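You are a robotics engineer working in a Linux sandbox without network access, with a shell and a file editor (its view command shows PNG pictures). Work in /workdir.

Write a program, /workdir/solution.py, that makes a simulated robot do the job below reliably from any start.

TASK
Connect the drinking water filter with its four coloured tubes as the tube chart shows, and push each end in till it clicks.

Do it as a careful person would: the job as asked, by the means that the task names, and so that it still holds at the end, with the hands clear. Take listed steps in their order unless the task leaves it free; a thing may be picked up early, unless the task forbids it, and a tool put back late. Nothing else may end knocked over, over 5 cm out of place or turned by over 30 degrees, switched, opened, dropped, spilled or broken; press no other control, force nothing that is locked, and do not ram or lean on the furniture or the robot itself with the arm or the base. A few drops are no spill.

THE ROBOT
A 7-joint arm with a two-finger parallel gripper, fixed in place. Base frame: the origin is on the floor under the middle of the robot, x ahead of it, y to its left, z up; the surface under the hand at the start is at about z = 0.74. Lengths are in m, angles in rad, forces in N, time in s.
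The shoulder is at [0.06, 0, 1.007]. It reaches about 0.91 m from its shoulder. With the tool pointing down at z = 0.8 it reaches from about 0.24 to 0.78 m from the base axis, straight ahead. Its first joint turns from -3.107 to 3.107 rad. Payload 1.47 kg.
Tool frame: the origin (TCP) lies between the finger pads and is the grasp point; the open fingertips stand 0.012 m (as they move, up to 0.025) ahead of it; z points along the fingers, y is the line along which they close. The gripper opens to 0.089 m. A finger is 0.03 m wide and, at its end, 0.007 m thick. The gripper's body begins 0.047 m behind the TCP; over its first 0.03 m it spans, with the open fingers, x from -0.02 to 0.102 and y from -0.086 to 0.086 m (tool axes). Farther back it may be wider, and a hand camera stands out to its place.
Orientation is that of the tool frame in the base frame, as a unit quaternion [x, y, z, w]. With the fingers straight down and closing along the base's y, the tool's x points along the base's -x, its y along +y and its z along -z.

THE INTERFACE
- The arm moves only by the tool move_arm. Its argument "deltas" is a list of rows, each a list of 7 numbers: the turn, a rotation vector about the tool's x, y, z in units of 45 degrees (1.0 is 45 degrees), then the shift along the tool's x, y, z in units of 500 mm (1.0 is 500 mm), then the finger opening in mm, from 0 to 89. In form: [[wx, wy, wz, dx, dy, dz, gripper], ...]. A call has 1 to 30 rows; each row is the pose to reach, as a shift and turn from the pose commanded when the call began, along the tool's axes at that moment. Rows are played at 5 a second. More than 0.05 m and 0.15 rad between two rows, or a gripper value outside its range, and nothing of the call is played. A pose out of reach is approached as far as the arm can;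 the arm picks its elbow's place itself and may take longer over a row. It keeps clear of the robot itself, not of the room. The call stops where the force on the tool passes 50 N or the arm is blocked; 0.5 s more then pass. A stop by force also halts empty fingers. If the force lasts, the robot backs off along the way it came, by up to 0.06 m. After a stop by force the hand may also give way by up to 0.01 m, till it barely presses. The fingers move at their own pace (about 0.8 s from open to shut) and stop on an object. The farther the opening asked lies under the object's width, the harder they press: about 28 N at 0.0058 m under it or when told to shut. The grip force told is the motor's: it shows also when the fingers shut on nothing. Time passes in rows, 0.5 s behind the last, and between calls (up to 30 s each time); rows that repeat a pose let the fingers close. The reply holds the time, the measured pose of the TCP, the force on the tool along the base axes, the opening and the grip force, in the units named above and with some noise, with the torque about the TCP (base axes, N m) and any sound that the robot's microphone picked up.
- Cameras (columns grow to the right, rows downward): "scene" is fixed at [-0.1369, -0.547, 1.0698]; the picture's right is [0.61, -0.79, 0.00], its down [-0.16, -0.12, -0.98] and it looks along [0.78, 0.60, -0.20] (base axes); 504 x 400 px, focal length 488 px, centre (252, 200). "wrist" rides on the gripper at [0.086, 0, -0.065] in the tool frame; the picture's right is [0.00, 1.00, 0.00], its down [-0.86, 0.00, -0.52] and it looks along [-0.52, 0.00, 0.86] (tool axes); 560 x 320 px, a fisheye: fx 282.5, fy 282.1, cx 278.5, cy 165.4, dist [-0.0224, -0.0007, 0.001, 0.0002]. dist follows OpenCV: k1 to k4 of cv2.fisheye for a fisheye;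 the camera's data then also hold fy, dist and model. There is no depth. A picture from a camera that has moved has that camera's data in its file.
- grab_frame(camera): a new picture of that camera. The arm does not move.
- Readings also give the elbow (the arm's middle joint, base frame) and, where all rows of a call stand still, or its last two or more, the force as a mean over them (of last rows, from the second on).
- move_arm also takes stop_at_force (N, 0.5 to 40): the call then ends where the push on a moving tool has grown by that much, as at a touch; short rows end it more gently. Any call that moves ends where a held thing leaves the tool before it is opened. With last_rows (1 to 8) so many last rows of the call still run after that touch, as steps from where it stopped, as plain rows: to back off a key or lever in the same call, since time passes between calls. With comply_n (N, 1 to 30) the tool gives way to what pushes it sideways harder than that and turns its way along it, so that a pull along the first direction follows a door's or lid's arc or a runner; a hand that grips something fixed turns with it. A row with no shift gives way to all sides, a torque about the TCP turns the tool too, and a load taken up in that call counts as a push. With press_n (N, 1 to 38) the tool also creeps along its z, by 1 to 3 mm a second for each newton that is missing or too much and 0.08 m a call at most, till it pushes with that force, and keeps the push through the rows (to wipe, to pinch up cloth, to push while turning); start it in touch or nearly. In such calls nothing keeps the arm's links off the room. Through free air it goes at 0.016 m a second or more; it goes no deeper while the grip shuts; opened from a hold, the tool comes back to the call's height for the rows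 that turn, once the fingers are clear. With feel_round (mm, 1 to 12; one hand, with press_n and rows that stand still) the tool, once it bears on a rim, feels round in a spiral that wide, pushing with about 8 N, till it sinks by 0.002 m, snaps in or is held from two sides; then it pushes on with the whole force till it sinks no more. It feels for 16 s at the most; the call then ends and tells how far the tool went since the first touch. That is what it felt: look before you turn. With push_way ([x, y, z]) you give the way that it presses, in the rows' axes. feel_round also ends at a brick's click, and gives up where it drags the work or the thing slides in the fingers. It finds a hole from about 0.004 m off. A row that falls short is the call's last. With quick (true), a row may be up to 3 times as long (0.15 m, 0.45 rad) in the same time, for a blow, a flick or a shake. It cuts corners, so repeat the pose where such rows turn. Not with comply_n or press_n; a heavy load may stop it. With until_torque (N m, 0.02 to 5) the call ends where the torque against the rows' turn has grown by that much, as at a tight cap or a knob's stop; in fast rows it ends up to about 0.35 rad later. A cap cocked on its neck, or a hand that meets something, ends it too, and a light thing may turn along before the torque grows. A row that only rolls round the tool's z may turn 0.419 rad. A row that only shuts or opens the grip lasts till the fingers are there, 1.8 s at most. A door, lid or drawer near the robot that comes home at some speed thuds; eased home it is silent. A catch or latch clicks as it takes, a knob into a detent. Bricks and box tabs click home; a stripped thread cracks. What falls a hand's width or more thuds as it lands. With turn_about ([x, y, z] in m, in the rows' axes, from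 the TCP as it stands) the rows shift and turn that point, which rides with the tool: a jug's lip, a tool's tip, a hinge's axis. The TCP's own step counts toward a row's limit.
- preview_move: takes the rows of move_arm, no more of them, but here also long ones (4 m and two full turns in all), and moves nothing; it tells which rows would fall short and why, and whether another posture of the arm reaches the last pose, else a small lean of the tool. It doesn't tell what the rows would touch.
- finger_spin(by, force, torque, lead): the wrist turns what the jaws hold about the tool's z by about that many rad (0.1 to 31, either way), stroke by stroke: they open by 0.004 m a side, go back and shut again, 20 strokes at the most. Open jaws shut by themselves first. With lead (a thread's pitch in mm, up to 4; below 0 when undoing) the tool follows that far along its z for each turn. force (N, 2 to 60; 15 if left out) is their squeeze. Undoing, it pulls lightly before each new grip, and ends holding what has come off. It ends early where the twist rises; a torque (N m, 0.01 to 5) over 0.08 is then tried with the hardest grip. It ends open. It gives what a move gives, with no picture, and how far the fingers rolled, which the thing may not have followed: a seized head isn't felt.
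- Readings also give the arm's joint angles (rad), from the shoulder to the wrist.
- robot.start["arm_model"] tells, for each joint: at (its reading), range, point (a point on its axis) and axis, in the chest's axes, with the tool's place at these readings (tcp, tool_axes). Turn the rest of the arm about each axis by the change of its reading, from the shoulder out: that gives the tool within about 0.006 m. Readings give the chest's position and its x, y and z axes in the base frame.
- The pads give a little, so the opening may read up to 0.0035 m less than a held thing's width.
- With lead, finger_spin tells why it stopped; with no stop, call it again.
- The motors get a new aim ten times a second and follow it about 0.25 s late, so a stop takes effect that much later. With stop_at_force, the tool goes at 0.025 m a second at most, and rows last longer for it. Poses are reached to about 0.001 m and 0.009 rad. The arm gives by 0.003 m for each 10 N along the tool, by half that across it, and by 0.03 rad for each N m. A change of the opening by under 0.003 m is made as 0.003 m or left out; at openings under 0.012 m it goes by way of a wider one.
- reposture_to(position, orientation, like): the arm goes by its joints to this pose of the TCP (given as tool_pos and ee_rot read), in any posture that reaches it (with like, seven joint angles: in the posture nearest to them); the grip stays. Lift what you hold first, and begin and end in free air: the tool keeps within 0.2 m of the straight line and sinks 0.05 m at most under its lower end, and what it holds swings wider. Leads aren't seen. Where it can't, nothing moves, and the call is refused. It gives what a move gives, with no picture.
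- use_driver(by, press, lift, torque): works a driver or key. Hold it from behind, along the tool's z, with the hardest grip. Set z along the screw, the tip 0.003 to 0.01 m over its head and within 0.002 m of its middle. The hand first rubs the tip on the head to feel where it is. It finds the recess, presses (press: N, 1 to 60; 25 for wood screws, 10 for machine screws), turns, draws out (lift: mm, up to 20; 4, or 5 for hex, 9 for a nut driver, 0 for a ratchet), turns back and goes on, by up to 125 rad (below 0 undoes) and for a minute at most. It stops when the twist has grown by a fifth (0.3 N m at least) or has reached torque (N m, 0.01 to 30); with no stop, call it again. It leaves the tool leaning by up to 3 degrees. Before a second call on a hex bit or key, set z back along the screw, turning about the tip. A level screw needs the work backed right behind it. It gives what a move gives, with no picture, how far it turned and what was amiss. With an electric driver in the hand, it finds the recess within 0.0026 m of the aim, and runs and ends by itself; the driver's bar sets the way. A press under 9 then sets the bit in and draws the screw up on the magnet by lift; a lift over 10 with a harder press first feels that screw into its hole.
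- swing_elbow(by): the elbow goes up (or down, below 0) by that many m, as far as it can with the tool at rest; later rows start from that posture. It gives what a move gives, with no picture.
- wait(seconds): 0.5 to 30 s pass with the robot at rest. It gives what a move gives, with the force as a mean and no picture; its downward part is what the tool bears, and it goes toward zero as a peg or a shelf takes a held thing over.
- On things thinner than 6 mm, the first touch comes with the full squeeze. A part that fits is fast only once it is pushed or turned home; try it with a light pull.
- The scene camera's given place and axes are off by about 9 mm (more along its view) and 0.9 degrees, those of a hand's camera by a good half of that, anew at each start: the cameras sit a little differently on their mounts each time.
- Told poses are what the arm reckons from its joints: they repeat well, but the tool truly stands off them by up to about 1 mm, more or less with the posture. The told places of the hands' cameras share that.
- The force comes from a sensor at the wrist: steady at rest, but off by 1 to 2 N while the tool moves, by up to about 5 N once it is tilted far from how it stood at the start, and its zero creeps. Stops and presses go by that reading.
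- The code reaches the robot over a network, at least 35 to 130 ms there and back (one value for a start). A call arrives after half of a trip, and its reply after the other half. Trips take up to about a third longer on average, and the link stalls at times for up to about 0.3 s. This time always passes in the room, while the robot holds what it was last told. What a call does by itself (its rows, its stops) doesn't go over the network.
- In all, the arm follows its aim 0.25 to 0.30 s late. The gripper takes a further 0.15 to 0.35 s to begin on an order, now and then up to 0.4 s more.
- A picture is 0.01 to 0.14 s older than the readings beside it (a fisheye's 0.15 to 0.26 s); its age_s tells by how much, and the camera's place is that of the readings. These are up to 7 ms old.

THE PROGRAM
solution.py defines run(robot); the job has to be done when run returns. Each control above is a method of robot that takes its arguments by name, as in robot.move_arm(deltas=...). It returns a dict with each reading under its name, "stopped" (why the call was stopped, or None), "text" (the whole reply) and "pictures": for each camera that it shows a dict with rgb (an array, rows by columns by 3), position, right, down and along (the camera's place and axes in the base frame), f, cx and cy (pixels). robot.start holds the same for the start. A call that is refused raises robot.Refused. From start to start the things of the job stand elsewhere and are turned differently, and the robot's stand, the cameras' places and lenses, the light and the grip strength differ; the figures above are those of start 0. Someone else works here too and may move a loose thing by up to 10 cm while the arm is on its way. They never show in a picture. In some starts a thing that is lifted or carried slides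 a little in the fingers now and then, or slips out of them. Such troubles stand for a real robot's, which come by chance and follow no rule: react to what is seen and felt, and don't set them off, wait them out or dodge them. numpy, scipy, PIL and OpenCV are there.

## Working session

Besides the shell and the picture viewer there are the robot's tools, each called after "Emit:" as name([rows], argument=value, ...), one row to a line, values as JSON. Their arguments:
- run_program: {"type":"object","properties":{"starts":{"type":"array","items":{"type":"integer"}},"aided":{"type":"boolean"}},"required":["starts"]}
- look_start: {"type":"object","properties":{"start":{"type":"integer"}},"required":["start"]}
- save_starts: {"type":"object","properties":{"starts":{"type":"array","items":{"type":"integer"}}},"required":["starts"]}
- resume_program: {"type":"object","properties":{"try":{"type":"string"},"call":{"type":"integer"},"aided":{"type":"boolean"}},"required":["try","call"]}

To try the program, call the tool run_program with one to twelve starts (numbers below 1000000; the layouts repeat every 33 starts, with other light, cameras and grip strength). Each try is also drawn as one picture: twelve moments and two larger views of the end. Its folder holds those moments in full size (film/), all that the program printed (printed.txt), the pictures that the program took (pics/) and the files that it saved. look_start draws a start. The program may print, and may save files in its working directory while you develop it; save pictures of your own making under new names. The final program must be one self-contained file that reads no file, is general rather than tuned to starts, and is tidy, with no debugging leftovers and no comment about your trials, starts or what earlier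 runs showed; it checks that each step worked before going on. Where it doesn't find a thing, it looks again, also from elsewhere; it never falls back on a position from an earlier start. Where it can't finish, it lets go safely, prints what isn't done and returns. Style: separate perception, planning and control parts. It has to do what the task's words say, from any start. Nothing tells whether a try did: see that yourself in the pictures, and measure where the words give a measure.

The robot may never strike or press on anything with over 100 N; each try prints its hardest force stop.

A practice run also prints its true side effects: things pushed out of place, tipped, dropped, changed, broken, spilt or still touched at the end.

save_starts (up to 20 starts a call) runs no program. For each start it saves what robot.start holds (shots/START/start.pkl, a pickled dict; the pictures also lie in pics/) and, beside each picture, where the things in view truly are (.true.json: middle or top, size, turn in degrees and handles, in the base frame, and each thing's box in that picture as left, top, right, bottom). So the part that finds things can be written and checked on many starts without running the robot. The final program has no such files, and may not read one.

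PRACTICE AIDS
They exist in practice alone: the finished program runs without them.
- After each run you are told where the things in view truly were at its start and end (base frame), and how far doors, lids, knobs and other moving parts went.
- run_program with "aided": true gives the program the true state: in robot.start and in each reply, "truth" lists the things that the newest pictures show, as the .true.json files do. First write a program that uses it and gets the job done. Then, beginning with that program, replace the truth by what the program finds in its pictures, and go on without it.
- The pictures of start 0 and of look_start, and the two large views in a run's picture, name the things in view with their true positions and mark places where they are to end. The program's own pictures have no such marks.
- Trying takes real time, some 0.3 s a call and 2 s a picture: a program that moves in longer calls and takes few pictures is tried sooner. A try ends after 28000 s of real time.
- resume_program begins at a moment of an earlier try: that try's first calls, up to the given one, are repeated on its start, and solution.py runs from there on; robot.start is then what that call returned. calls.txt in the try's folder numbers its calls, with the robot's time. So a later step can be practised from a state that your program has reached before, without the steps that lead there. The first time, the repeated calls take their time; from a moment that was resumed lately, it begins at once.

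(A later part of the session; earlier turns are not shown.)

```bash
cd /workdir; mkdir -p src; cat > src/a_head.py <<'E'
import numpy as np
import cv2
from scipy.optimize import least_squares
from scipy.spatial.transform import Rotation

UP = np.array([0.0, 0.0, 1.0])
TABLE_Z = 0.74

PORTS = {
    "SUPPLY": (-0.072, 0.185), "POLISH IN": (-0.072, 0.125), "CARBON IN": (0.0, 0.125),
    "SEDIMENT IN": (0.072, 0.125), "POLISH OUT": (-0.072, -0.125), "CARBON OUT": (0.0, -0.125),
    "SEDIMENT OUT": (0.072, -0.125), "TAP": (0.072, -0.185),
}
PORT_HEIGHT = 0.0763
CAMERA_AT = np.array([0.086, 0.0, -0.065])
CAMERA_PITCH = np.radians(31.2)


def unit(v):
    v = np.asarray(v, float)
    return v / (np.linalg.norm(v, axis=-1, keepdims=True) + 1e-12)


def wrap(angle):
    return (angle + np.pi) % (2 * np.pi) - np.pi


def heading(azimuth):
    return np.array([np.cos(azimuth), np.sin(azimuth), 0.0])


def turn(vector):
    return Rotation.from_rotvec(vector).as_matrix()


def hand_frame(azimuth, pitch=0.0, roll=0.0):
    """Tool axes with the camera towards `azimuth`; a positive pitch raises the camera."""
    return Rotation.from_euler("ZYX", [azimuth, -pitch, np.pi + roll]).as_matrix()


def hand_angles(frame):
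    azimuth, pitch, roll = Rotation.from_matrix(frame).as_euler("ZYX")
    return np.array([azimuth, -pitch, wrap(roll - np.pi)])

E
cat > src/b_view.py <<'E'
class View:
    """One picture with its camera's pose, corrected for the error of the camera's mount."""

    def __init__(self, picture, mount=np.zeros(6)):
        self.rgb = picture["rgb"]
        left, _, right = np.linalg.svd(np.column_stack([picture[k] for k in ("right", "down", "along")]))
        self.told_axes, self.told_place = left @ right, np.array(picture["position"], float)
        self.focal = np.array([picture["f"], picture.get("fy", picture["f"])])
        self.centre = np.array([picture["cx"], picture["cy"]])
        self.dist = picture.get("dist")
        self.remount(mount)

    def remount(self, mount):
        self.place = self.told_place + self.told_axes @ mount[:3]
        self.axes = self.told_axes @ turn(mount[3:])

    def _stretch(self, angle):
        a2, k = angle * angle, self.dist
        return 1 + a2 * (k[0] + a2 * (k[1] + a2 * (k[2] + a2 * k[3])))

    def project(self, points):
        q = (np.asarray(points) - self.place) @ self.axes
        if self.dist is None:
            return q[..., :2] / np.maximum(q[..., 2:], 1e-3) * self.focal + self.centre
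        radius = np.hypot(q[..., 0], q[..., 1]) + 1e-12
        angle = np.arctan2(radius, q[..., 2])
        return q[..., :2] * (angle * self._stretch(angle) / radius)[..., None] * self.focal + self.centre

    def ray(self, pixels):
        m = (np.asarray(pixels, float) - self.centre) / self.focal
        if self.dist is None:
            return unit(np.concatenate([m, np.ones_like(m[..., :1])], -1)) @ self.axes.T
        radius = np.linalg.norm(m, axis=-1) + 1e-12
        angle = radius
        for _ in range(6):
            angle = radius / self._stretch(angle)
        local = np.concatenate([m * (np.sin(angle) / radius)[..., None], np.cos(angle)[..., None]], -1)
        return local @ self.axes.T

    def on_level(self, pixels, z):
        ray = self.ray(pixels)
        return self.place + ray * ((z - self.place[2]) / np.minimum(ray[..., 2], -1e-3))[..., None]

    def sample(self, points, image=None):
        """The picture's values where a 2-d array of points is seen."""
        uv = self.project(points).astype(np.float32)
        return cv2.remap(self.rgb if image is None else image, uv[..., 0], uv[..., 1], cv2.INTER_LINEAR)

    def plan(self, xs, ys, z, image=None):
        """The picture as a map of the level z."""
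        x, y = np.meshgrid(xs, ys, indexing="ij")
        return self.sample(np.stack([x, y, np.full_like(x, z)], -1), image)

E
cat > src/c_filter.py <<'E'
class Filter:
    """Where the filter stands: middle of the port tops, and turn about the vertical."""

    def __init__(self, pose):
        self.pose = np.array(pose, float)
        self.axes = turn(UP * self.pose[3])
        self.table_z = self.pose[2] - PORT_HEIGHT

    def port(self, name):
        return self.pose[:3] + self.axes[:, :2] @ PORTS[name]

    def to_local(self, points):
        """Points in the filter's axes, with z counted from the table."""
        return (points - [self.pose[0], self.pose[1], self.table_z]) @ self.axes

    def to_base(self, points):
        return np.asarray(points) @ self.axes.T + [self.pose[0], self.pose[1], self.table_z]


def ring_response(grey, step):
    """How well each place of a map matches a port's bullseye; its glinting middle is left out."""
    half = int(0.0098 / step)
    radius = np.hypot(*np.mgrid[-half:half + 1, -half:half + 1]) * step
    pattern = np.where((radius < 0.0036) | ((radius > 0.0056) & (radius < 0.008)), 0.3, 1.0)
    pattern = cv2.GaussianBlur(pattern.astype(np.float32), (0, 0), 0.0005 / step)
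    mask = ((radius > 0.0036) & (radius < 0.0092)).astype(np.float32)
    pattern = (pattern - pattern[mask > 0].mean()) * mask
    mean = cv2.filter2D(grey, -1, mask / mask.sum())
    spread = cv2.filter2D(grey * grey, -1, mask / mask.sum()) - mean * mean
    return cv2.filter2D(grey, -1, pattern) / np.sqrt((np.maximum(spread, 0) + 9) * mask.sum() * (pattern ** 2).sum())


def find_ring(view, near, reach):
    """Pixel of the bullseye within `reach` of a point, or None."""
    if unit(view.place - near)[2] < 0.5:
        return None
    step, rim = 0.0004, 25
    grid = np.arange(-int(reach / step) - rim, int(reach / step) + rim + 1) * step
    grey = view.plan(near[0] + grid, near[1] + grid, near[2]).astype(np.float32).mean(-1)
    score = ring_response(grey, step)
    inner = score[rim:-rim, rim:-rim]
    i, j = np.array(np.unravel_index(inner.argmax(), inner.shape)) + rim
    if score[i, j] < 0.68 or score[i, j] < score[i - 1:i + 2, j - 1:j + 2].max():
        return None
    shift = [0.5 * (a - c) / (a - 2 * b + c - 1e-9) for a, b, c in (score[i - 1:i + 2, j], score[i, j - 1:j + 2])]
    return view.project(near + [grid[i] + shift[0] * step, grid[j] + shift[1] * step, 0.0])


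def search_filter(view, table_z=TABLE_Z):
    """The filter's rough place from the pattern of its bullseyes, or None."""
    step, z = 0.001, table_z + PORT_HEIGHT
    xs, ys = np.arange(0.2, 0.95, step), np.arange(-0.5, 0.55, step)
    picture = view.plan(xs, ys, z).astype(np.float32)
    score = np.clip(ring_response(picture.mean(-1), step) - 0.4, 0, None)
    score = cv2.blur(cv2.dilate(score, np.ones((9, 9), np.uint8)), (3, 3))[::2, ::2]
    pad = 110
    padded = np.pad(score, pad)
    best = (0.0, None)
    for yaw in np.radians(np.arange(-90, 90, 1.5)):
        offsets = np.rint(np.array(list(PORTS.values())) @ turn(UP * yaw)[:2, :2].T / (2 * step)).astype(int) + pad
        total = sum(padded[i:i + score.shape[0], j:j + score.shape[1]] for i, j in offsets)
        i, j = np.unravel_index(total.argmax(), total.shape)
        if total[i, j] > best[0]:
            best = (total[i, j], [xs[2 * i], ys[2 * j], z, yaw])
    if best[0] < 1.2:
        return None
    found = Filter(best[1])
    labels = [[(row, y, 0.066) for y in np.linspace(-0.05, 0.05, 30)] for row in (-0.072, 0.072)]
    colours = view.sample(found.to_base(labels)).astype(float).mean(1)
    teal = colours[:, 1] - colours[:, 0]
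    return found if teal[0] > teal[1] else Filter(found.pose + [0, 0, 0, np.pi])


def sight_rings(views, unit_pose, reach):
    """(view, port, pixel) for each bullseye seen near where the filter's pose puts it."""
    sightings = [(view, name, find_ring(view, unit_pose.port(name), reach)) for view in views for name in PORTS]
    return [s for s in sightings if s[2] is not None]


def calibrate(views, rough):
    """Fit the hand camera's mount and the filter's pose to the bullseyes in several views."""
    x = np.concatenate([np.zeros(6), rough.pose])
    prior = np.array([0.005] * 3 + [0.009] * 3)
    for reach in (0.02, 0.006, 0.003):
        sightings = sight_rings(views, Filter(x[6:]), reach)
        if len(sightings) < 12:
            return None

        def misfit(x):
            for view in views:
                view.remount(x[:6])
            pose = Filter(x[6:])
            pixels = [view.project(pose.port(name)) - pixel for view, name, pixel in sightings]
            return np.concatenate(pixels + [0.3 * x[:6] / prior, [0.3 * (pose.table_z - TABLE_Z) / 0.002]])

        x = least_squares(misfit, x, loss="cauchy", f_scale=1.0 if reach < 0.01 else 3.0, x_scale=0.001).x
        errors = np.linalg.norm(misfit(x)[:-7].reshape(-1, 2), axis=1)
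    print("cal", len(errors), np.round(np.sqrt(np.mean(errors**2)), 2), np.round(errors.max(), 2), np.round(x[:6] * 1000, 1), np.round(x[6:], 4))  #DBG
    return (x[:6], Filter(x[6:])) if np.sum(errors < 1.0) >= 12 else None

E
cat > dev/arm2.py <<'E'
import pickle, time
np.set_printoptions(suppress=True, precision=4, linewidth=200)
class Arm:
    def __init__(s, robot):
        s.robot=robot; s.take(robot.start); s.sync(); s.grip=min(89,robot.start['gripper_width']*1000); s.mount=np.zeros(6); s.n=0
        if robot.start['grip_force']>10: s.grip=0
    def take(s,r):
        s.last=r; s.p=np.array(r['tool_pos'],float); s.R=Rotation.from_quat(r['ee_rot']).as_matrix(); s.q=np.array(r['joint angles']); return r
    def sync(s):
        s.cp=s.p.copy(); s.cR=s.R.copy()
    def angles(s):
        a=hand_angles(s.cR); guess=s.q[0]+s.q[2]*np.cos(s.q[1])-s.q[6]+s.q[4]*np.cos(s.q[5])*-1
        th=np.arctan2(s.cp[1],s.cp[0]-0.06)
        rel=wrap(a[0]-th)
        if abs(rel)>1.8 and rel*s.q[6]>0: rel-=np.sign(rel)*2*np.pi
        a[0]=th+rel; return a
    def play(s,poses,**kw):
        for i in range(0,len(poses),30):
            part=poses[i:i+30]
            rows=[[float(v) for v in (*(Rotation.from_matrix(s.cR.T@R).as_rotvec()/(np.pi/4)),*(s.cR.T@(p-s.cp)/0.5),s.grip)] for p,R in part]
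            r=s.take(s.robot.move_arm(deltas=rows,**kw)); s.cp,s.cR=part[-1]
            err=(s.p-s.cp)*1000; ea=Rotation.from_matrix(s.R.T@s.cR).magnitude()
            extra=[l for l in r['text'].split('\n') if l.split(':')[0] not in ('t','tool_pos','ee_rot','contact_force','ft_torque','gripper_width','grip_force','joint angles','elbow','chest position','chest axes',"joints allow a turn about the tool's z of")]
            print('t=%.1f'%r['t'],s.p,'err',np.round(err,1),'%.3f'%ea,'F',r['contact_force'],'w',r['gripper_width'],'q',np.round(s.q,1),'el',r['elbow'][2],extra)
            if r['stopped'] or np.linalg.norm(err)>6 or ea>0.06 or 'press_n' in kw:
                s.sync(); break
        return r
    def go(s,p=None,ang=None,grip=None,step=0.04,dturn=0.12,hold=0,pivot=np.zeros(3),**kw):
        a0=s.angles(); a1=a0 if ang is None else np.r_[ang,0,0][:3]
        p0=s.cp+s.cR@pivot; p=p0 if p is None else np.asarray(p,float)
        if grip is not None: s.grip=grip
        n=int(max(1,np.ceil(np.linalg.norm(p-p0)/step),np.ceil(np.abs(a1-a0).sum()/dturn)))
        poses=[]
        for k in range(1,n+1):
            R=hand_frame(*(a0+(a1-a0)*k/n)); poses.append((p0+(p-p0)*k/n-R@pivot,R))
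        return s.play(poses+[poses[-1]]*hold,**kw)
    def look(s,name=None,cam='wrist'):
        r=s.take(s.robot.grab_frame(camera=cam)); pic=dict(r['pictures'][cam])
        s.n+=1
        pickle.dump({'pic':pic,'p':s.p,'R':s.R,'truth':r.get('truth'),'q':s.q,'w':r['gripper_width'],'mount':s.mount},open(f'{s.n:03d}_{name}_{cam}.pkl','wb'))
        s.truth=r.get('truth')
        return View(pic,s.mount if cam=='wrist' else np.zeros(6))
    def view(s,target,dist,az,tilt,name='v',off=0.14):
        pitch=CAMERA_PITCH-off-tilt; R=hand_frame(az,pitch); a=CAMERA_PITCH-off
        s.go(np.asarray(target)-R@np.array([-np.sin(a),0,np.cos(a)])*dist-R@CAMERA_AT,[az,pitch],hold=3)
        return s.look(name)
def survey(a):
    r=np.radians
    sg=1 if a.angles()[0]>0 else -1
    v=[a.view([0.6,0.03,0.816],0.34,sg*r(140),r(15))]
    F=search_filter(v[0]); print(F.pose)
    for y,d,az,t in [(0.14,0.2,90,25),(0.1,0.22,20,5),(-0.1,0.22,-20,5),(-0.14,0.2,-90,25)]:
        v.append(a.view(F.to_base([0,sg*y,0.076]),d,sg*r(az),r(t)))
    a.mount,F=calibrate(v,F)
    return F
def true_ends(T,col):
    out=[]
    for e in T:
        if e['name']==col+' tube end':
            y=np.radians(e['yaw']-90); out.append((np.array(e['centre']),y))
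    return out
E
cat > dev/e3.py <<'E'
def run(robot):
    r=np.radians
    a=Arm(robot); T=robot.start['truth']
    F=survey(a)
    al=r(45); G=np.array([-0.006,0,0.018]); e=np.array([np.sin(al),0,np.cos(al)])
    c,az=min(true_ends(T,'blue'),key=lambda e:e[0][1]); az=az%(2*np.pi); c[2]=0.7475
    s=c-heading(az)*0.004
    a.go([0.4,0.2,1.05],[1.5,0]); a.go(s+[0.05,0,0.15],[az,np.pi/2-al],grip=32,pivot=G)
    a.go(s+[0,0,0.04],pivot=G,hold=2); a.look('pre')
    a.go(s+[0,0,0.001],pivot=G,hold=2,step=0.01); a.look('pre')
    a.go(grip=0,hold=4); a.look('held'); a.look('held','scene')
    a.go(s+[0,0,0.22],pivot=G,hold=2); a.look('held'); a.look('held','scene')
    P=F.port('SUPPLY')
    a.go(P+[-0.05,0.05,0.15],[r(150),-al],pivot=G,hold=4); a.look('held'); a.look('held','scene')
    a.go(P+[0,0,0.032],pivot=G,hold=4); a.look('held'); a.look('held','scene')
    print(a.truth)
    for k in range(10):
        a.go(P+[0,0,0.026-k*0.002],pivot=G,hold=2)
        if a.last['contact_force'][2]>25: break
    a.look('in'); a.look('in','scene'); print(a.truth)
E
cat src/a_head.py src/b_view.py src/c_filter.py dev/arm2.py dev/e3.py > solution.py; python3 - <<'E'
import sys; sys.path.insert(0,'/workdir')
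import solution as S, pickle, numpy as np, time
print(S.hand_frame(0,0.3), S.hand_angles(S.hand_frame(2.5,-0.7,0.2)))
import json
for s in range(36):
    st=pickle.load(open(f'/workdir/shots/{s}/start.pkl','rb')); t=time.time()
    F=S.search_filter(S.View(st['pictures']['wrist']))
    T=[t for c in('scene','wrist') for t in json.load(open(f'/workdir/shots/{s}/pics/000_{c}.true.json'))['things'] if 'filter' in t['name']]
    print(s,None if F is None else F.pose,T and (T[0]['centre'],T[0]['yaw']),round(time.time()-t,2),st['joint angles'][6])
E
```

```text
[[ 0.9553 -0.      0.2955]
 [ 0.     -1.     -0.    ]
 [ 0.2955  0.     -0.9553]] [ 2.5 -0.7  0.2]
0 [0.542  0.038  0.8163 0.0262] ([0.552, 0.044, 0.778], -89.0) 0.3 -2.566
1 None ([0.593, -0.001, 0.778], -87.0) 0.24 2.773
2 None ([0.546, 0.051, 0.778], -87.0) 0.22 -2.468
3 None ([0.552, 0.047, 0.778], -87.0) 0.22 2.487
4 None ([0.549, 0.005, 0.778], -88.0) 0.21 2.733
5 None [] 0.22 -2.286
6 None [] 0.21 2.553
7 None ([0.618, 0.11, 0.778], -91.0) 0.22 2.351
8 None ([0.611, 0.091, 0.778], -92.0) 0.21 -2.426
9 None ([0.561, -0.002, 0.778], -85.0) 0.23 -2.651
10 None ([0.629, 0.112, 0.778], -90.0) 0.25 -2.569
11 [0.538  0.006  0.8163 0.    ] ([0.542, 0.008, 0.778], -90.0) 0.23 -2.56
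12 None ([0.674, -0.049, 0.778], -90.0) 0.2 -2.581
13 None [] 0.21 2.227
14 None ([0.593, -0.004, 0.778], -90.0) 0.22 -2.379
15 None ([0.623, 0.046, 0.778], -88.0) 0.21 -2.48
16 None ([0.593, -0.052, 0.778], -90.0) 0.21 -2.423
17 None ([0.539, 0.004, 0.778], -93.0) 0.2 2.461
18 None [] 0.21 2.307
19 None [] 0.19 -2.258
20 None ([0.586, 0.001, 0.778], -89.0) 0.23 -2.532
21 None ([0.567, -0.01, 0.778], -93.0) 0.19 -2.389
22 None ([0.61, -0.054, 0.778], -92.0) 0.19 -2.356
23 None ([0.582, -0.051, 0.778], -82.0) 0.21 -2.445
24 None ([0.57, 0.002, 0.778], -93.0) 0.2 -2.501
25 None [] 0.2 -2.499
26 None ([0.657, 0.049, 0.778], -88.0) 0.25 -2.538
27 None [] 0.2 2.433
28 None [] 0.22 -2.354
29 None ([0.637, 0.011, 0.778], -92.0) 0.21 2.536
30 None ([0.546, 0.039, 0.778], -91.0) 0.23 2.532
31 None ([0.595, -0.012, 0.778], -90.0) 0.2 -2.405
32 None ([0.548, -0.004, 0.778], -87.0) 0.21 2.63
33 None ([0.552, 0.044, 0.778], -89.0) 0.22 -2.69
34 None ([0.593, -0.001, 0.778], -87.0) 0.22 2.754
35 None ([0.546, 0.051, 0.778], -87.0) 0.21 -2.262
```

```bash
cd /workdir; cat > t3.py <<'E'
import solution as S, pickle, numpy as np, cv2, json
D=[pickle.load(open(f'runs/005_start0/c{k}_wrist.pkl','rb')) for k in range(8)]
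m=np.array([3.42,4.39,5.28,-8.81,2.9,0.75])/1000
F=S.Filter([0.5521,0.0444,0.8167,np.radians(1.378)])
V=[S.View(d['pic'],m) for d in D]
X,Y=np.meshgrid(np.arange(-0.13,0.13,0.0005),np.arange(-0.23,0.23,0.0005),indexing='ij')
out=[]
for v,z in ((V[0],0.064),(V[4],0.064),(V[4],0.012)):
    im=v.sample(F.to_base(np.stack([X,Y,np.full_like(X,z)],-1))).copy()
    for k in range(0,920,20): im[:6 if k%100!=60 else 14,k]=255
    for k in range(0,520,20): im[k,:6 if k%100!=60 else 14]=255
    out.append(im)
# side view from the scene camera
sv=S.View(pickle.load(open('shots/0/start.pkl','rb'))['pictures']['scene'])
Z,Y=np.meshgrid(np.arange(0.13,-0.13,-0.0005)[:520],np.arange(-0.23,0.23,0.0005),indexing='ij')
im=V[0].sample(F.to_base(np.stack([np.full_like(Y,0.072),Y,Z],-1))).copy()
for k in range(0,520,20): im[k,:6 if k%100!=60 else 14]=255
out.append(im)
cv2.imwrite('viz/a.png',np.vstack([np.hstack(out[:2]),np.hstack(out[2:])])[...,::-1])
E
python3 t3.py
```

```text
(no output)
```

View /workdir/viz/a.png

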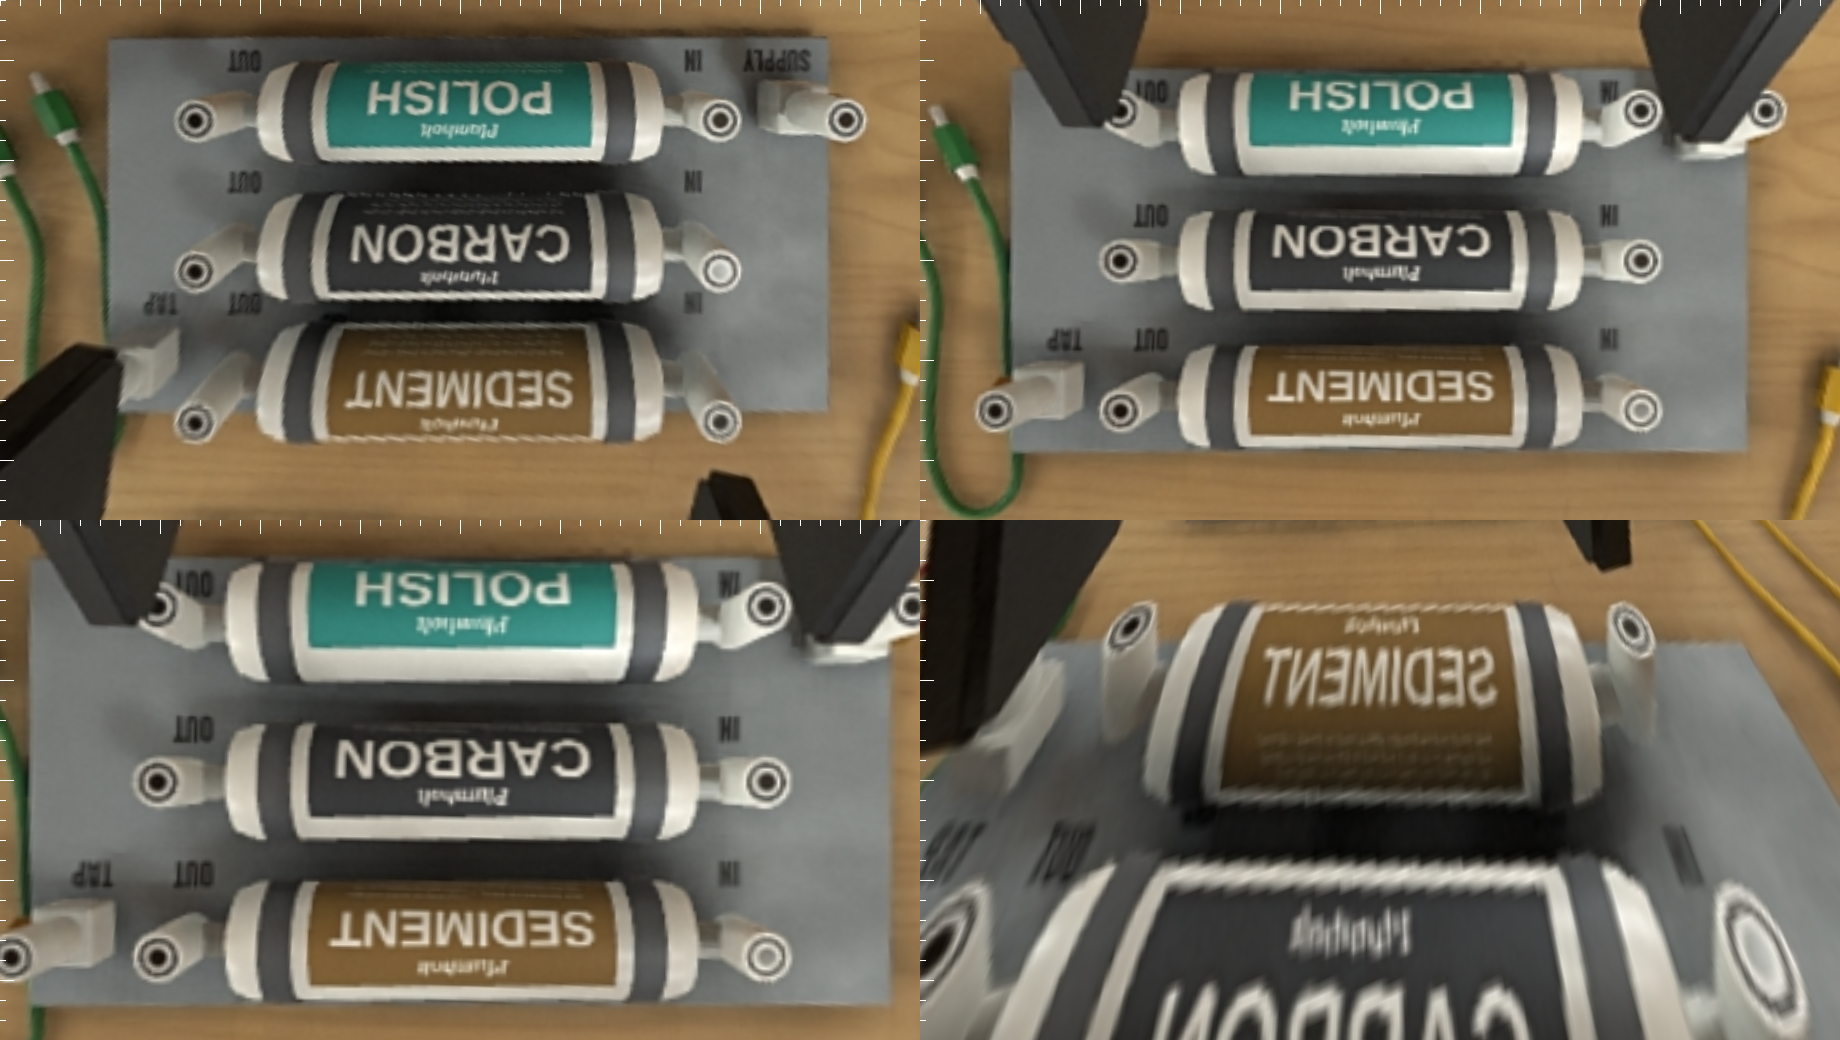

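```bash
cd /workdir; python3 - <<'E'
s=open('src/c_filter.py').read()
i=s.index('def search_filter'); j=s.index('def sight_rings')
new='''def cartridge_pattern(yaw, step):
    """Brightness and tealness of the three cartridges seen from above, each with a mean of zero."""
    half = int(0.15 / step)
    grid = np.moveaxis(np.mgrid[-half:half + 1, -half:half + 1], 0, -1) * step @ turn(UP * yaw)[:2, :2]
    across, along = grid[..., 0], np.abs(grid[..., 1])
    inside = (np.abs(across) < 0.095) & (along < 0.112)
    bright, teal = np.full(across.shape, 0.3), np.zeros(across.shape)
    for row, label_bright, label_teal in ((-0.072, 0.55, 1.0), (0.0, 0.35, 0.0), (0.072, 0.45, -0.4)):
        body = (np.abs(across - row) < 0.025) & (along < 0.103)
        bright[body & ((along < 0.074) | (along > 0.088))] = 0.9
        label = body & (along < 0.066) & (across - row < 0.015)
        bright[label], teal[label] = label_bright, label_teal
    layers = [(cv2.GaussianBlur(p, (0, 0), 1.0) - p[inside].mean()) * inside for p in (bright, teal)]
    return [(p / np.linalg.norm(p)).astype(np.float32) for p in layers], (inside / inside.sum()).astype(np.float32)


def search_filter(view, table_z=TABLE_Z):
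    """The filter's rough place from the pattern of its cartridges, or None."""
    step = 0.003
    xs, ys = np.arange(0.15, 1.0, step), np.arange(-0.55, 0.6, step)
    picture = view.plan(xs, ys, table_z + 0.062, cv2.GaussianBlur(view.rgb, (0, 0), 1.2)).astype(np.float32)
    layers = (picture.mean(-1) / 255, (picture[..., 1] - picture[..., 0]) / (picture[..., :2].sum(-1) + 30))
    best_score, best_pose = 0.0, None
    for yaw in np.radians(np.arange(-60, 61, 3)):
        patterns, window = cartridge_pattern(yaw, step)
        score = 1.0
        for layer, pattern in zip(layers, patterns):
            spread = cv2.filter2D(layer * layer, -1, window) - cv2.filter2D(layer, -1, window) ** 2
            scale = np.sqrt((np.maximum(spread, 0) + 0.03 ** 2) * np.count_nonzero(window))
            score = score * np.maximum(cv2.filter2D(layer, -1, pattern) / scale, 0)
        i, j = np.unravel_index(score.argmax(), score.shape)
        if score[i, j] > best_score:
            best_score, best_pose = score[i, j], [xs[i], ys[j], table_z + PORT_HEIGHT, yaw]
    print("search", round(float(best_score), 2), np.round(best_pose, 3))  #DBG
    return Filter(best_pose) if best_score > 0.2 else None


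'''
open('src/c_filter.py','w').write(s[:i]+new+s[j:])
E
cat src/a_head.py src/b_view.py src/c_filter.py dev/arm2.py dev/e3.py > solution.py; python3 - <<'E'
import sys; sys.path.insert(0,'/workdir')
import solution as S, pickle, numpy as np, time
import json
for s in range(36):
    st=pickle.load(open(f'/workdir/shots/{s}/start.pkl','rb')); t=time.time()
    T=[t for c in('scene','wrist') for t in json.load(open(f'/workdir/shots/{s}/pics/000_{c}.true.json'))['things'] if 'filter' in t['name']]
    print(s,T and (T[0]['centre'][:2],round(np.radians(T[0]['yaw']+90).item(),3)),end=' ')
    F=S.search_filter(S.View(st['pictures']['wrist']))
print(time.time()-t)
E
```

```text
0 ([0.552, 0.044], 0.017) search 0.48 [0.54  0.038 0.816 0.   ]
1 ([0.593, -0.001], 0.052) search 0.33 [ 0.579 -0.001  0.816  0.052]
2 ([0.546, 0.051], 0.052) search 0.47 [0.537 0.056 0.816 0.052]
3 ([0.552, 0.047], 0.052) search 0.35 [0.549 0.056 0.816 0.052]
4 ([0.549, 0.005], 0.035) search 0.38 [0.546 0.002 0.816 0.052]
5 [] search 0.35 [0.588 0.011 0.816 0.105]
6 [] search 0.4 [ 0.531  0.098  0.816 -0.052]
7 ([0.618, 0.11], -0.017) search 0.4 [0.621 0.116 0.816 0.   ]
8 ([0.611, 0.091], -0.035) search 0.46 [ 0.609  0.089  0.816 -0.052]
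9 ([0.561, -0.002], 0.087) search 0.41 [0.549 0.002 0.816 0.105]
10 ([0.629, 0.112], 0.0) search 0.41 [0.627 0.119 0.816 0.   ]
11 ([0.542, 0.008], 0.0) search 0.47 [0.537 0.005 0.816 0.   ]
12 ([0.674, -0.049], 0.0) search 0.32 [ 0.663 -0.049  0.816  0.   ]
13 [] search 0.18 [ 0.558 -0.034  0.816 -0.052]
14 ([0.593, -0.004], 0.0) search 0.43 [ 0.588 -0.001  0.816  0.   ]
15 ([0.623, 0.046], 0.035) search 0.32 [0.618 0.041 0.816 0.052]
16 ([0.593, -0.052], 0.0) search 0.44 [ 0.585 -0.055  0.816  0.   ]
17 ([0.539, 0.004], -0.052) search 0.36 [ 0.531  0.017  0.816 -0.052]
18 [] search 0.15 [ 0.549  0.005  0.816 -0.105]
19 [] search 0.18 [0.672 0.026 0.816 0.   ]
20 ([0.586, 0.001], 0.017) search 0.45 [ 0.579 -0.007  0.816  0.   ]
21 ([0.567, -0.01], -0.052) search 0.43 [ 0.561 -0.007  0.816 -0.052]
22 ([0.61, -0.054], -0.035) search 0.4 [ 0.609 -0.058  0.816 -0.052]
23 ([0.582, -0.051], 0.14) search 0.3 [ 0.576 -0.052  0.816  0.157]
24 ([0.57, 0.002], -0.052) search 0.42 [ 0.567 -0.001  0.816 -0.052]
25 [] search 0.28 [ 0.582 -0.1    0.816 -0.105]
26 ([0.657, 0.049], 0.035) search 0.45 [0.657 0.056 0.816 0.052]
27 [] search 0.22 [ 0.57   0.041  0.816 -0.052]
28 [] search 0.29 [ 0.576  0.032  0.816 -0.105]
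29 ([0.637, 0.011], -0.035) search 0.26 [ 0.63   0.011  0.816 -0.052]
30 ([0.546, 0.039], -0.017) search 0.4 [0.546 0.044 0.816 0.   ]
31 ([0.595, -0.012], 0.0) search 0.4 [ 0.585 -0.013  0.816  0.   ]
32 ([0.548, -0.004], 0.052) search 0.39 [ 0.546 -0.004  0.816  0.052]
33 ([0.552, 0.044], 0.017) search 0.46 [0.546 0.05  0.816 0.   ]
34 ([0.593, -0.001], 0.052) search 0.34 [ 0.585 -0.004  0.816  0.052]
35 ([0.546, 0.051], 0.052) search 0.2 [0.54  0.05  0.816 0.105]
1.123032569885254
```

Emit:
run_program(starts=[4], aided=true)

```text
start 4: the program crashed; ended at 3 s after 2 calls; force stops 0; side effects: none; picture: runs/006_start4/film.png
truly, at the start (base frame, m): red tube middle [0.544, -0.366, 0.744]; red tube end middle [0.444, -0.369, 0.747], turned -76.0 degrees; red tube end middle [0.455, -0.411, 0.747], turned -76.0 degrees; yellow tube middle [0.586, 0.316, 0.744]; yellow tube end middle [0.457, 0.296, 0.747], turned -72.0 degrees; yellow tube end middle [0.471, 0.255, 0.747], turned -71.0 degrees; green tube middle [0.491, -0.244, 0.744]; green tube end middle [0.363, -0.225, 0.747], turned -89.0 degrees; green tube end middle [0.364, -0.269, 0.747], turned -89.0 degrees; blue tube middle [0.477, 0.349, 0.744]; blue tube end middle [0.38, 0.372, 0.747], turned -90.0 degrees; blue tube end middle [0.379, 0.328, 0.747], turned -91.0 degrees; drinking water filter middle [0.549, 0.005, 0.778], turned -88.0 degrees
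truly, at the end (base frame, m): red tube middle [0.544, -0.366, 0.744]; red tube end middle [0.444, -0.369, 0.747], turned -76.0 degrees; red tube end middle [0.455, -0.411, 0.747], turned -76.0 degrees; yellow tube middle [0.586, 0.316, 0.744]; yellow tube end middle [0.457, 0.296, 0.747], turned -72.0 degrees; yellow tube end middle [0.471, 0.255, 0.747], turned -71.0 degrees; green tube middle [0.491, -0.244, 0.744]; green tube end middle [0.363, -0.225, 0.747], turned -89.0 degrees; green tube end middle [0.364, -0.269, 0.747], turned -89.0 degrees; blue tube middle [0.477, 0.349, 0.744]; blue tube end middle [0.38, 0.372, 0.747], turned -90.0 degrees; blue tube end middle [0.379, 0.328, 0.747], turned -91.0 degrees; drinking water filter middle [0.549, 0.005, 0.778], turned -88.0 degrees; tube chart middle [0.825, 0.039, 0.873], turned -91.0 degrees
t=2.8 [0.5906 0.0219 1.0678] err [-0.1 -0.3 -0. ] 0.003 F [0.0, -0.1, 0.0] w 0.0887 q [-0.4  0.3  0.6  1.3 -0.3  1.6  2.6] el 1.268 ['mean force: [0.03, 0.05, 0.12]']
Traceback (most recent call last):
  File "solution.py", line 274, in run
    F=survey(a)
  File "solution.py", line 259, in survey
    v=[a.view([0.6,0.03,0.816],0.34,sg*r(140),r(15))]
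       ~~~~~~^^^^^^^^^^^^^^^^^^^^^^^^^^^^^^^^^^^^^^^
  File "solution.py", line 255, in view
    return s.look(name)
           ~~~~~~^^^^^^
  File "solution.py", line 247, in look
    r=s.take(s.robot.grab_frame(camera=cam)); pic=dict(r['pictures'][cam])
  File "solution.py", line 217, in take
    s.last=r; s.p=np.array(r['tool_pos'],float); s.R=Rotation.from_quat(r['ee_rot']).as_matrix(); s.q=np.array(r['joint angles']); return r
                           ~^^^^^^^^^^^^
KeyError: 'tool_pos'
```

```bash
cd /workdir; sed -i 's/r=s.take(s.robot.grab_frame(camera=cam))/r=s.robot.grab_frame(camera=cam)/; s/'"'w':r\['gripper_width'\]/'w':s.last['gripper_width']/" dev/arm2.py; cat src/a_head.py src/b_view.py src/c_filter.py dev/arm2.py dev/e3.py > solution.py
```

```text
(no output)
```

Emit:
run_program(starts=[4], aided=true)

```text
start 4: the program ran to its end; ended at 50 s after 36 calls; force stops 0; side effects: purifier blue tube b is still touched; picture: runs/007_start4/film.png
truly, at the start (base frame, m): red tube middle [0.544, -0.366, 0.744]; red tube end middle [0.444, -0.369, 0.747], turned -76.0 degrees; red tube end middle [0.455, -0.411, 0.747], turned -76.0 degrees; yellow tube middle [0.586, 0.316, 0.744]; yellow tube end middle [0.457, 0.296, 0.747], turned -72.0 degrees; yellow tube end middle [0.471, 0.255, 0.747], turned -71.0 degrees; green tube middle [0.491, -0.244, 0.744]; green tube end middle [0.363, -0.225, 0.747], turned -89.0 degrees; green tube end middle [0.364, -0.269, 0.747], turned -89.0 degrees; blue tube middle [0.477, 0.349, 0.744]; blue tube end middle [0.38, 0.372, 0.747], turned -90.0 degrees; blue tube end middle [0.379, 0.328, 0.747], turned -91.0 degrees; drinking water filter middle [0.549, 0.005, 0.778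], turned -88.0 degrees
truly, at the end (base frame, m): red tube middle [0.544, -0.366, 0.744]; red tube end middle [0.444, -0.369, 0.747], turned -76.0 degrees; red tube end middle [0.455, -0.411, 0.747], turned -76.0 degrees; yellow tube middle [0.586, 0.316, 0.744]; yellow tube end middle [0.457, 0.296, 0.747], turned -72.0 degrees; yellow tube end middle [0.471, 0.255, 0.747], turned -71.0 degrees; green tube middle [0.491, -0.244, 0.744]; green tube end middle [0.363, -0.225, 0.747], turned -89.0 degrees; green tube end middle [0.364, -0.269, 0.747], turned -89.0 degrees; blue tube middle [0.515, 0.205, 0.919]; blue tube end middle [0.505, 0.209, 0.813], turned -121.0 degrees; blue tube end middle [0.477, 0.185, 0.837], turned -118.0 degrees; drinking water filter middle [0.549, 0.005, 0.778], turned -88.0 degrees; tube chart middle [0.825, 0.039, 0.873], turned -91.0 degrees
rr [-0.1  0.2  6.3] 0.011 F [-7.1, -2.2, 16.7] w 0.0167 q [-0.9 -0.5  1.6  2.6 -0.7  0.4 -1.2] el 1.257 ['mean force: [-7.06, -2.16, 16.65]']
t=49.7 [0.4594 0.1956 0.8464] err [ 3.4 -1.2  5.6] 0.017 F [-3.2, -5.0, 27.6] w 0.0173 q [-1.  -0.6  1.7  2.5 -0.7  0.4 -1.2] el 1.252 ['mean force: [-4.0, -5.04, 28.73]']
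[{'name': 'red tube', 'centre': [0.544, -0.366, 0.744], 'corners': [[0.606, -0.365, 0.743], [0.593, -0.335, 0.743], [0.469, -0.362, 0.747], [0.479, -0.405, 0.747]], 'top_z': 0.748}, {'name': 'red tube end', 'centre': [0.444, -0.369, 0.747], 'size': [0.017, 0.015, 0.041], 'yaw': -76.0, 'tilt': 90, 'foot_top_z': [0.74, 0.755]}, {'name': 'red tube end', 'centre': [0.455, -0.411, 0.747], 'size': [0.017, 0.015, 0.041], 'yaw': -76.0, 'tilt': 90, 'foot_top_z': [0.74, 0.755]}, {'name': 'yellow tube', 'centre': [0.586, 0.316, 0.744], 'corners': [[0.673, 0.325, 0.743], [0.666, 0.358, 0.743], [0.482, 0.304, 0.747], [0.495, 0.263, 0.747]], 'top_z': 0.748}, {'name': 'yellow tube end', 'centre': [0.457, 0.296, 0.747], 'size': [0.017, 0.015, 0.041], 'yaw': -72.0, 'tilt': 90, 'foot_top_z': [0.74, 0.755]}, {'name': 'yellow tube end', 'centre': [0.471, 0.255, 0.747], 'size': [0.017, 0.015, 0.041], 'yaw': -71.0, 'tilt': 90, 'foot_top_z': [0.74, 0.755]}, {'name': 'green tube', 'centre': [0.491, -0.244, 0.744], 'corners': [[0.576, -0.261, 0.743], [0.575, -0.225, 0.743], [0.389, -0.224, 0.747], [0.39, -0.268, 0.747]], 'top_z': 0.748}, {'name': 'green tube end', 'centre': [0.363, -0.225, 0.747], 'size': [0.017, 0.015, 0.041], 'yaw': -89.0, 'tilt': 90, 'foot_top_z': [0.74, 0.755]}, {'name': 'green tube end', 'centre': [0.364, -0.269, 0.747], 'size': [0.017, 0.015, 0.041], 'yaw': -89.0, 'tilt': 90, 'foot_top_z': [0.74, 0.755]}, {'name': 'blue tube', 'centre': [0.515, 0.205, 0.919], 'corners': [[0.54, 0.23, 0.961], [0.539, 0.23, 0.954], [0.48, 0.184, 0.862], [0.493, 0.181, 0.91]], 'top_z': 0.98}, {'name': 'blue tube end', 'centre': [0.505, 0.209, 0.813], 'size': [0.017, 0.015, 0.041], 'yaw': -121.0, 'tilt': 13, 'foot_top_z': [0.791, 0.836]}, {'name': 'blue tube end', 'centre': [0.477, 0.185, 0.837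], 'size': [0.017, 0.015, 0.041], 'yaw': -118.0, 'tilt': 8, 'foot_top_z': [0.815, 0.858]}, {'name': 'drinking water filter', 'centre': [0.549, 0.005, 0.778], 'size': [0.43, 0.224, 0.076], 'yaw': -88.0, 'tilt': 0, 'foot_top_z': [0.74, 0.816]}, {'name': 'tube chart', 'centre': [0.825, 0.039, 0.873], 'size': [0.42, 0.193, 0.265], 'yaw': -91.0, 'tilt': 0, 'foot_top_z': [0.74, 1.005]}]
```

```bash
cd /workdir; cut -c1-230 runs/007_start4/printed.txt | grep -v "^\[{" ; cat > pk.py <<'E'
import sys,glob,pickle,cv2,numpy as np
# pk.py out cols scale files...
out,cols,sc=sys.argv[1],int(sys.argv[2]),float(sys.argv[3])
ims=[]
for f in sys.argv[4:]:
    im=cv2.resize(pickle.load(open(f,'rb'))['pic']['rgb'][...,::-1].copy(),None,fx=sc,fy=sc,interpolation=cv2.INTER_CUBIC)
    cv2.putText(im,f.split('/')[-1][:-4],(3,14),0,0.5,(255,0,255),1); ims.append(im)
h=max(i.shape[0] for i in ims); w=max(i.shape[1] for i in ims); rows=(len(ims)+cols-1)//cols
M=np.zeros((rows*h,cols*w,3),np.uint8)
for k,i in enumerate(ims): M[k//cols*h:k//cols*h+i.shape[0],k%cols*w:k%cols*w+i.shape[1]]=i
cv2.imwrite(out,M)
E
python3 pk.py viz/a.png 3 1 runs/007_start4/00[6-9]*.pkl runs/007_start4/01*.pkl
```

```text
t=2.8 [0.5907 0.022  1.0674] err [-0.  -0.2 -0.4] 0.005 F [0.0, -0.1, 0.1] w 0.0887 q [-0.4  0.3  0.6  1.3 -0.3  1.6  2.6] el 1.268 ['mean force: [0.07, 0.03, 0.17]']
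search 0.45 [0.555 0.005 0.816 0.052]
[0.555  0.005  0.8163 0.0524]
t=7.0 [ 0.5623 -0.1313  0.9351] err [-0.   0.   0.1] 0.004 F [0.1, -0.2, -0.1] w 0.0887 q [-0.8  0.2  0.6  1.9 -0.1  1.1  1.4] el 1.2819 ['mean force: [0.04, -0.23, -0.18]']
t=11.1 [ 0.5204 -0.0801  0.9466] err [-0.1  0.3  0. ] 0.002 F [-0.3, 0.3, 0.2] w 0.0887 q [-0.7 -0.2  0.6  2.4  0.1  0.6  0.1] el 1.3031 ['mean force: [-0.28, 0.23, 0.22]']
t=13.6 [0.5102 0.0901 0.9469] err [ 0.1 -0.3  0.3] 0.003 F [-0.3, 0.3, 0.1] w 0.0887 q [-0.4 -0.2  0.6  2.4  0.3  0.6 -0.4] el 1.3021 ['mean force: [-0.15, 0.59, 0.11]']
t=17.7 [0.5474 0.1414 0.9354] err [-0.3  0.1  0.4] 0.004 F [-0.1, -0.3, -0.1] w 0.0887 q [-0.3  0.2  0.6  1.9 -0.2  1.1 -1.2] el 1.286 ['mean force: [-0.08, -0.19, -0.07]']
cal 16 0.11 0.17 [ 4.6  0.8 -9.6  4.2 -1.5  7.5] [0.5482 0.0054 0.8165 0.0296]
t=20.6 [0.4007 0.2001 1.0505] err [0.7 0.1 0.5] 0.002 F [-0.1, 0.0, -0.1] w 0.0887 q [-0.2 -0.4  0.7  2.1  0.2  1.4 -1.2] el 1.2949 []
t=26.2 [0.4414 0.3278 0.9156] err [-0.1  0.   1.1] 0.004 F [0.2, -0.9, 0.1] w 0.0325 q [ 0.2  0.8  0.6  1.2  0.1  1.8 -2.4] el 1.176 []
t=28.1 [0.3913 0.3277 0.8053] err [-0.2 -0.1  0.8] 0.004 F [0.1, -0.8, 0.0] w 0.0325 q [ 0.1  0.8  0.6  1.6  0.1  1.5 -2.5] el 1.1779 ['mean force: [0.13, -0.77, -0.29]']
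t=29.9 [0.3916 0.3277 0.7683] err [ 0.1 -0.1  2.8] 0.004 F [-0.6, -3.1, 6.6] w 0.0325 q [ 0.1  0.9  0.6  1.6  0.   1.4 -2.5] el 1.1601 ['mean force: [-0.47, -2.75, 5.93]']
t=32.4 [0.3924 0.3282 0.7688] err [0.9 0.4 3.3] 0.003 F [1.0, -1.2, 5.6] w 0.0167 q [ 0.1  0.9  0.6  1.6  0.   1.4 -2.5] el 1.159 ['mean force: [0.53, -1.47, 5.93]']
t=34.8 [0.3912 0.3274 0.9851] err [-0.3 -0.4  0.6] 0.004 F [0.3, -1.0, -0.2] w 0.0167 q [ 0.1  0.6  0.7  1.4  0.2  1.9 -2.3] el 1.2241 ['mean force: [0.09, -1.1, 0.37]']
t=39.9 [0.4064 0.2464 0.9758] err [ 0.3 -0.3  0.8] 0.005 F [-1.0, 0.2, 0.3] w 0.0167 q [-0.3 -0.5  1.1  2.4 -0.4  0.8 -1.5] el 1.271 ['mean force: [-0.73, 0.13, 0.24]']
t=42.3 [0.456  0.1962 0.8576] err [-0.1 -0.5  0.6] 0.002 F [-0.9, 0.2, 0.3] w 0.0167 q [-0.9 -0.5  1.6  2.6 -0.7  0.4 -1.3] el 1.2631 ['mean force: [-0.65, 0.4, -0.15]']
t=43.6 [0.4563 0.1962 0.8519] err [ 0.2 -0.5  0.9] 0.002 F [-1.0, 0.5, 0.5] w 0.0167 q [-0.9 -0.5  1.6  2.6 -0.7  0.4 -1.3] el 1.2602 ['mean force: [-0.87, 0.42, 0.2]']
t=44.9 [0.4561 0.1965 0.8496] err [ 0.  -0.2  0.6] 0.002 F [-1.0, 0.1, 0.3] w 0.0167 q [-0.9 -0.5  1.6  2.6 -0.7  0.4 -1.3] el 1.2591 ['mean force: [-0.99, 0.2, 0.24]']
t=46.1 [0.4561 0.1967 0.8494] err [ 0.  -0.   2.4] 0.003 F [-2.9, -0.4, 5.6] w 0.0167 q [-0.9 -0.5  1.6  2.6 -0.7  0.4 -1.2] el 1.2591 ['mean force: [-2.91, -0.38, 5.54]']
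t=47.3 [0.456  0.1968 0.8493] err [-0.1  0.1  4.3] 0.008 F [-5.3, -1.2, 11.2] w 0.0167 q [-0.9 -0.5  1.6  2.6 -0.7  0.4 -1.2] el 1.258 ['mean force: [-5.08, -1.21, 10.98]']
t=48.5 [0.456  0.1969 0.8493] err [-0.1  0.2  6.3] 0.011 F [-7.1, -2.2, 16.7] w 0.0167 q [-0.9 -0.5  1.6  2.6 -0.7  0.4 -1.2] el 1.257 ['mean force: [-7.06, -2.16, 16.65]']
t=49.7 [0.4594 0.1956 0.8464] err [ 3.4 -1.2  5.6] 0.017 F [-3.2, -5.0, 27.6] w 0.0173 q [-1.  -0.6  1.7  2.5 -0.7  0.4 -1.2] el 1.252 ['mean force: [-4.0, -5.04, 28.73]']
```

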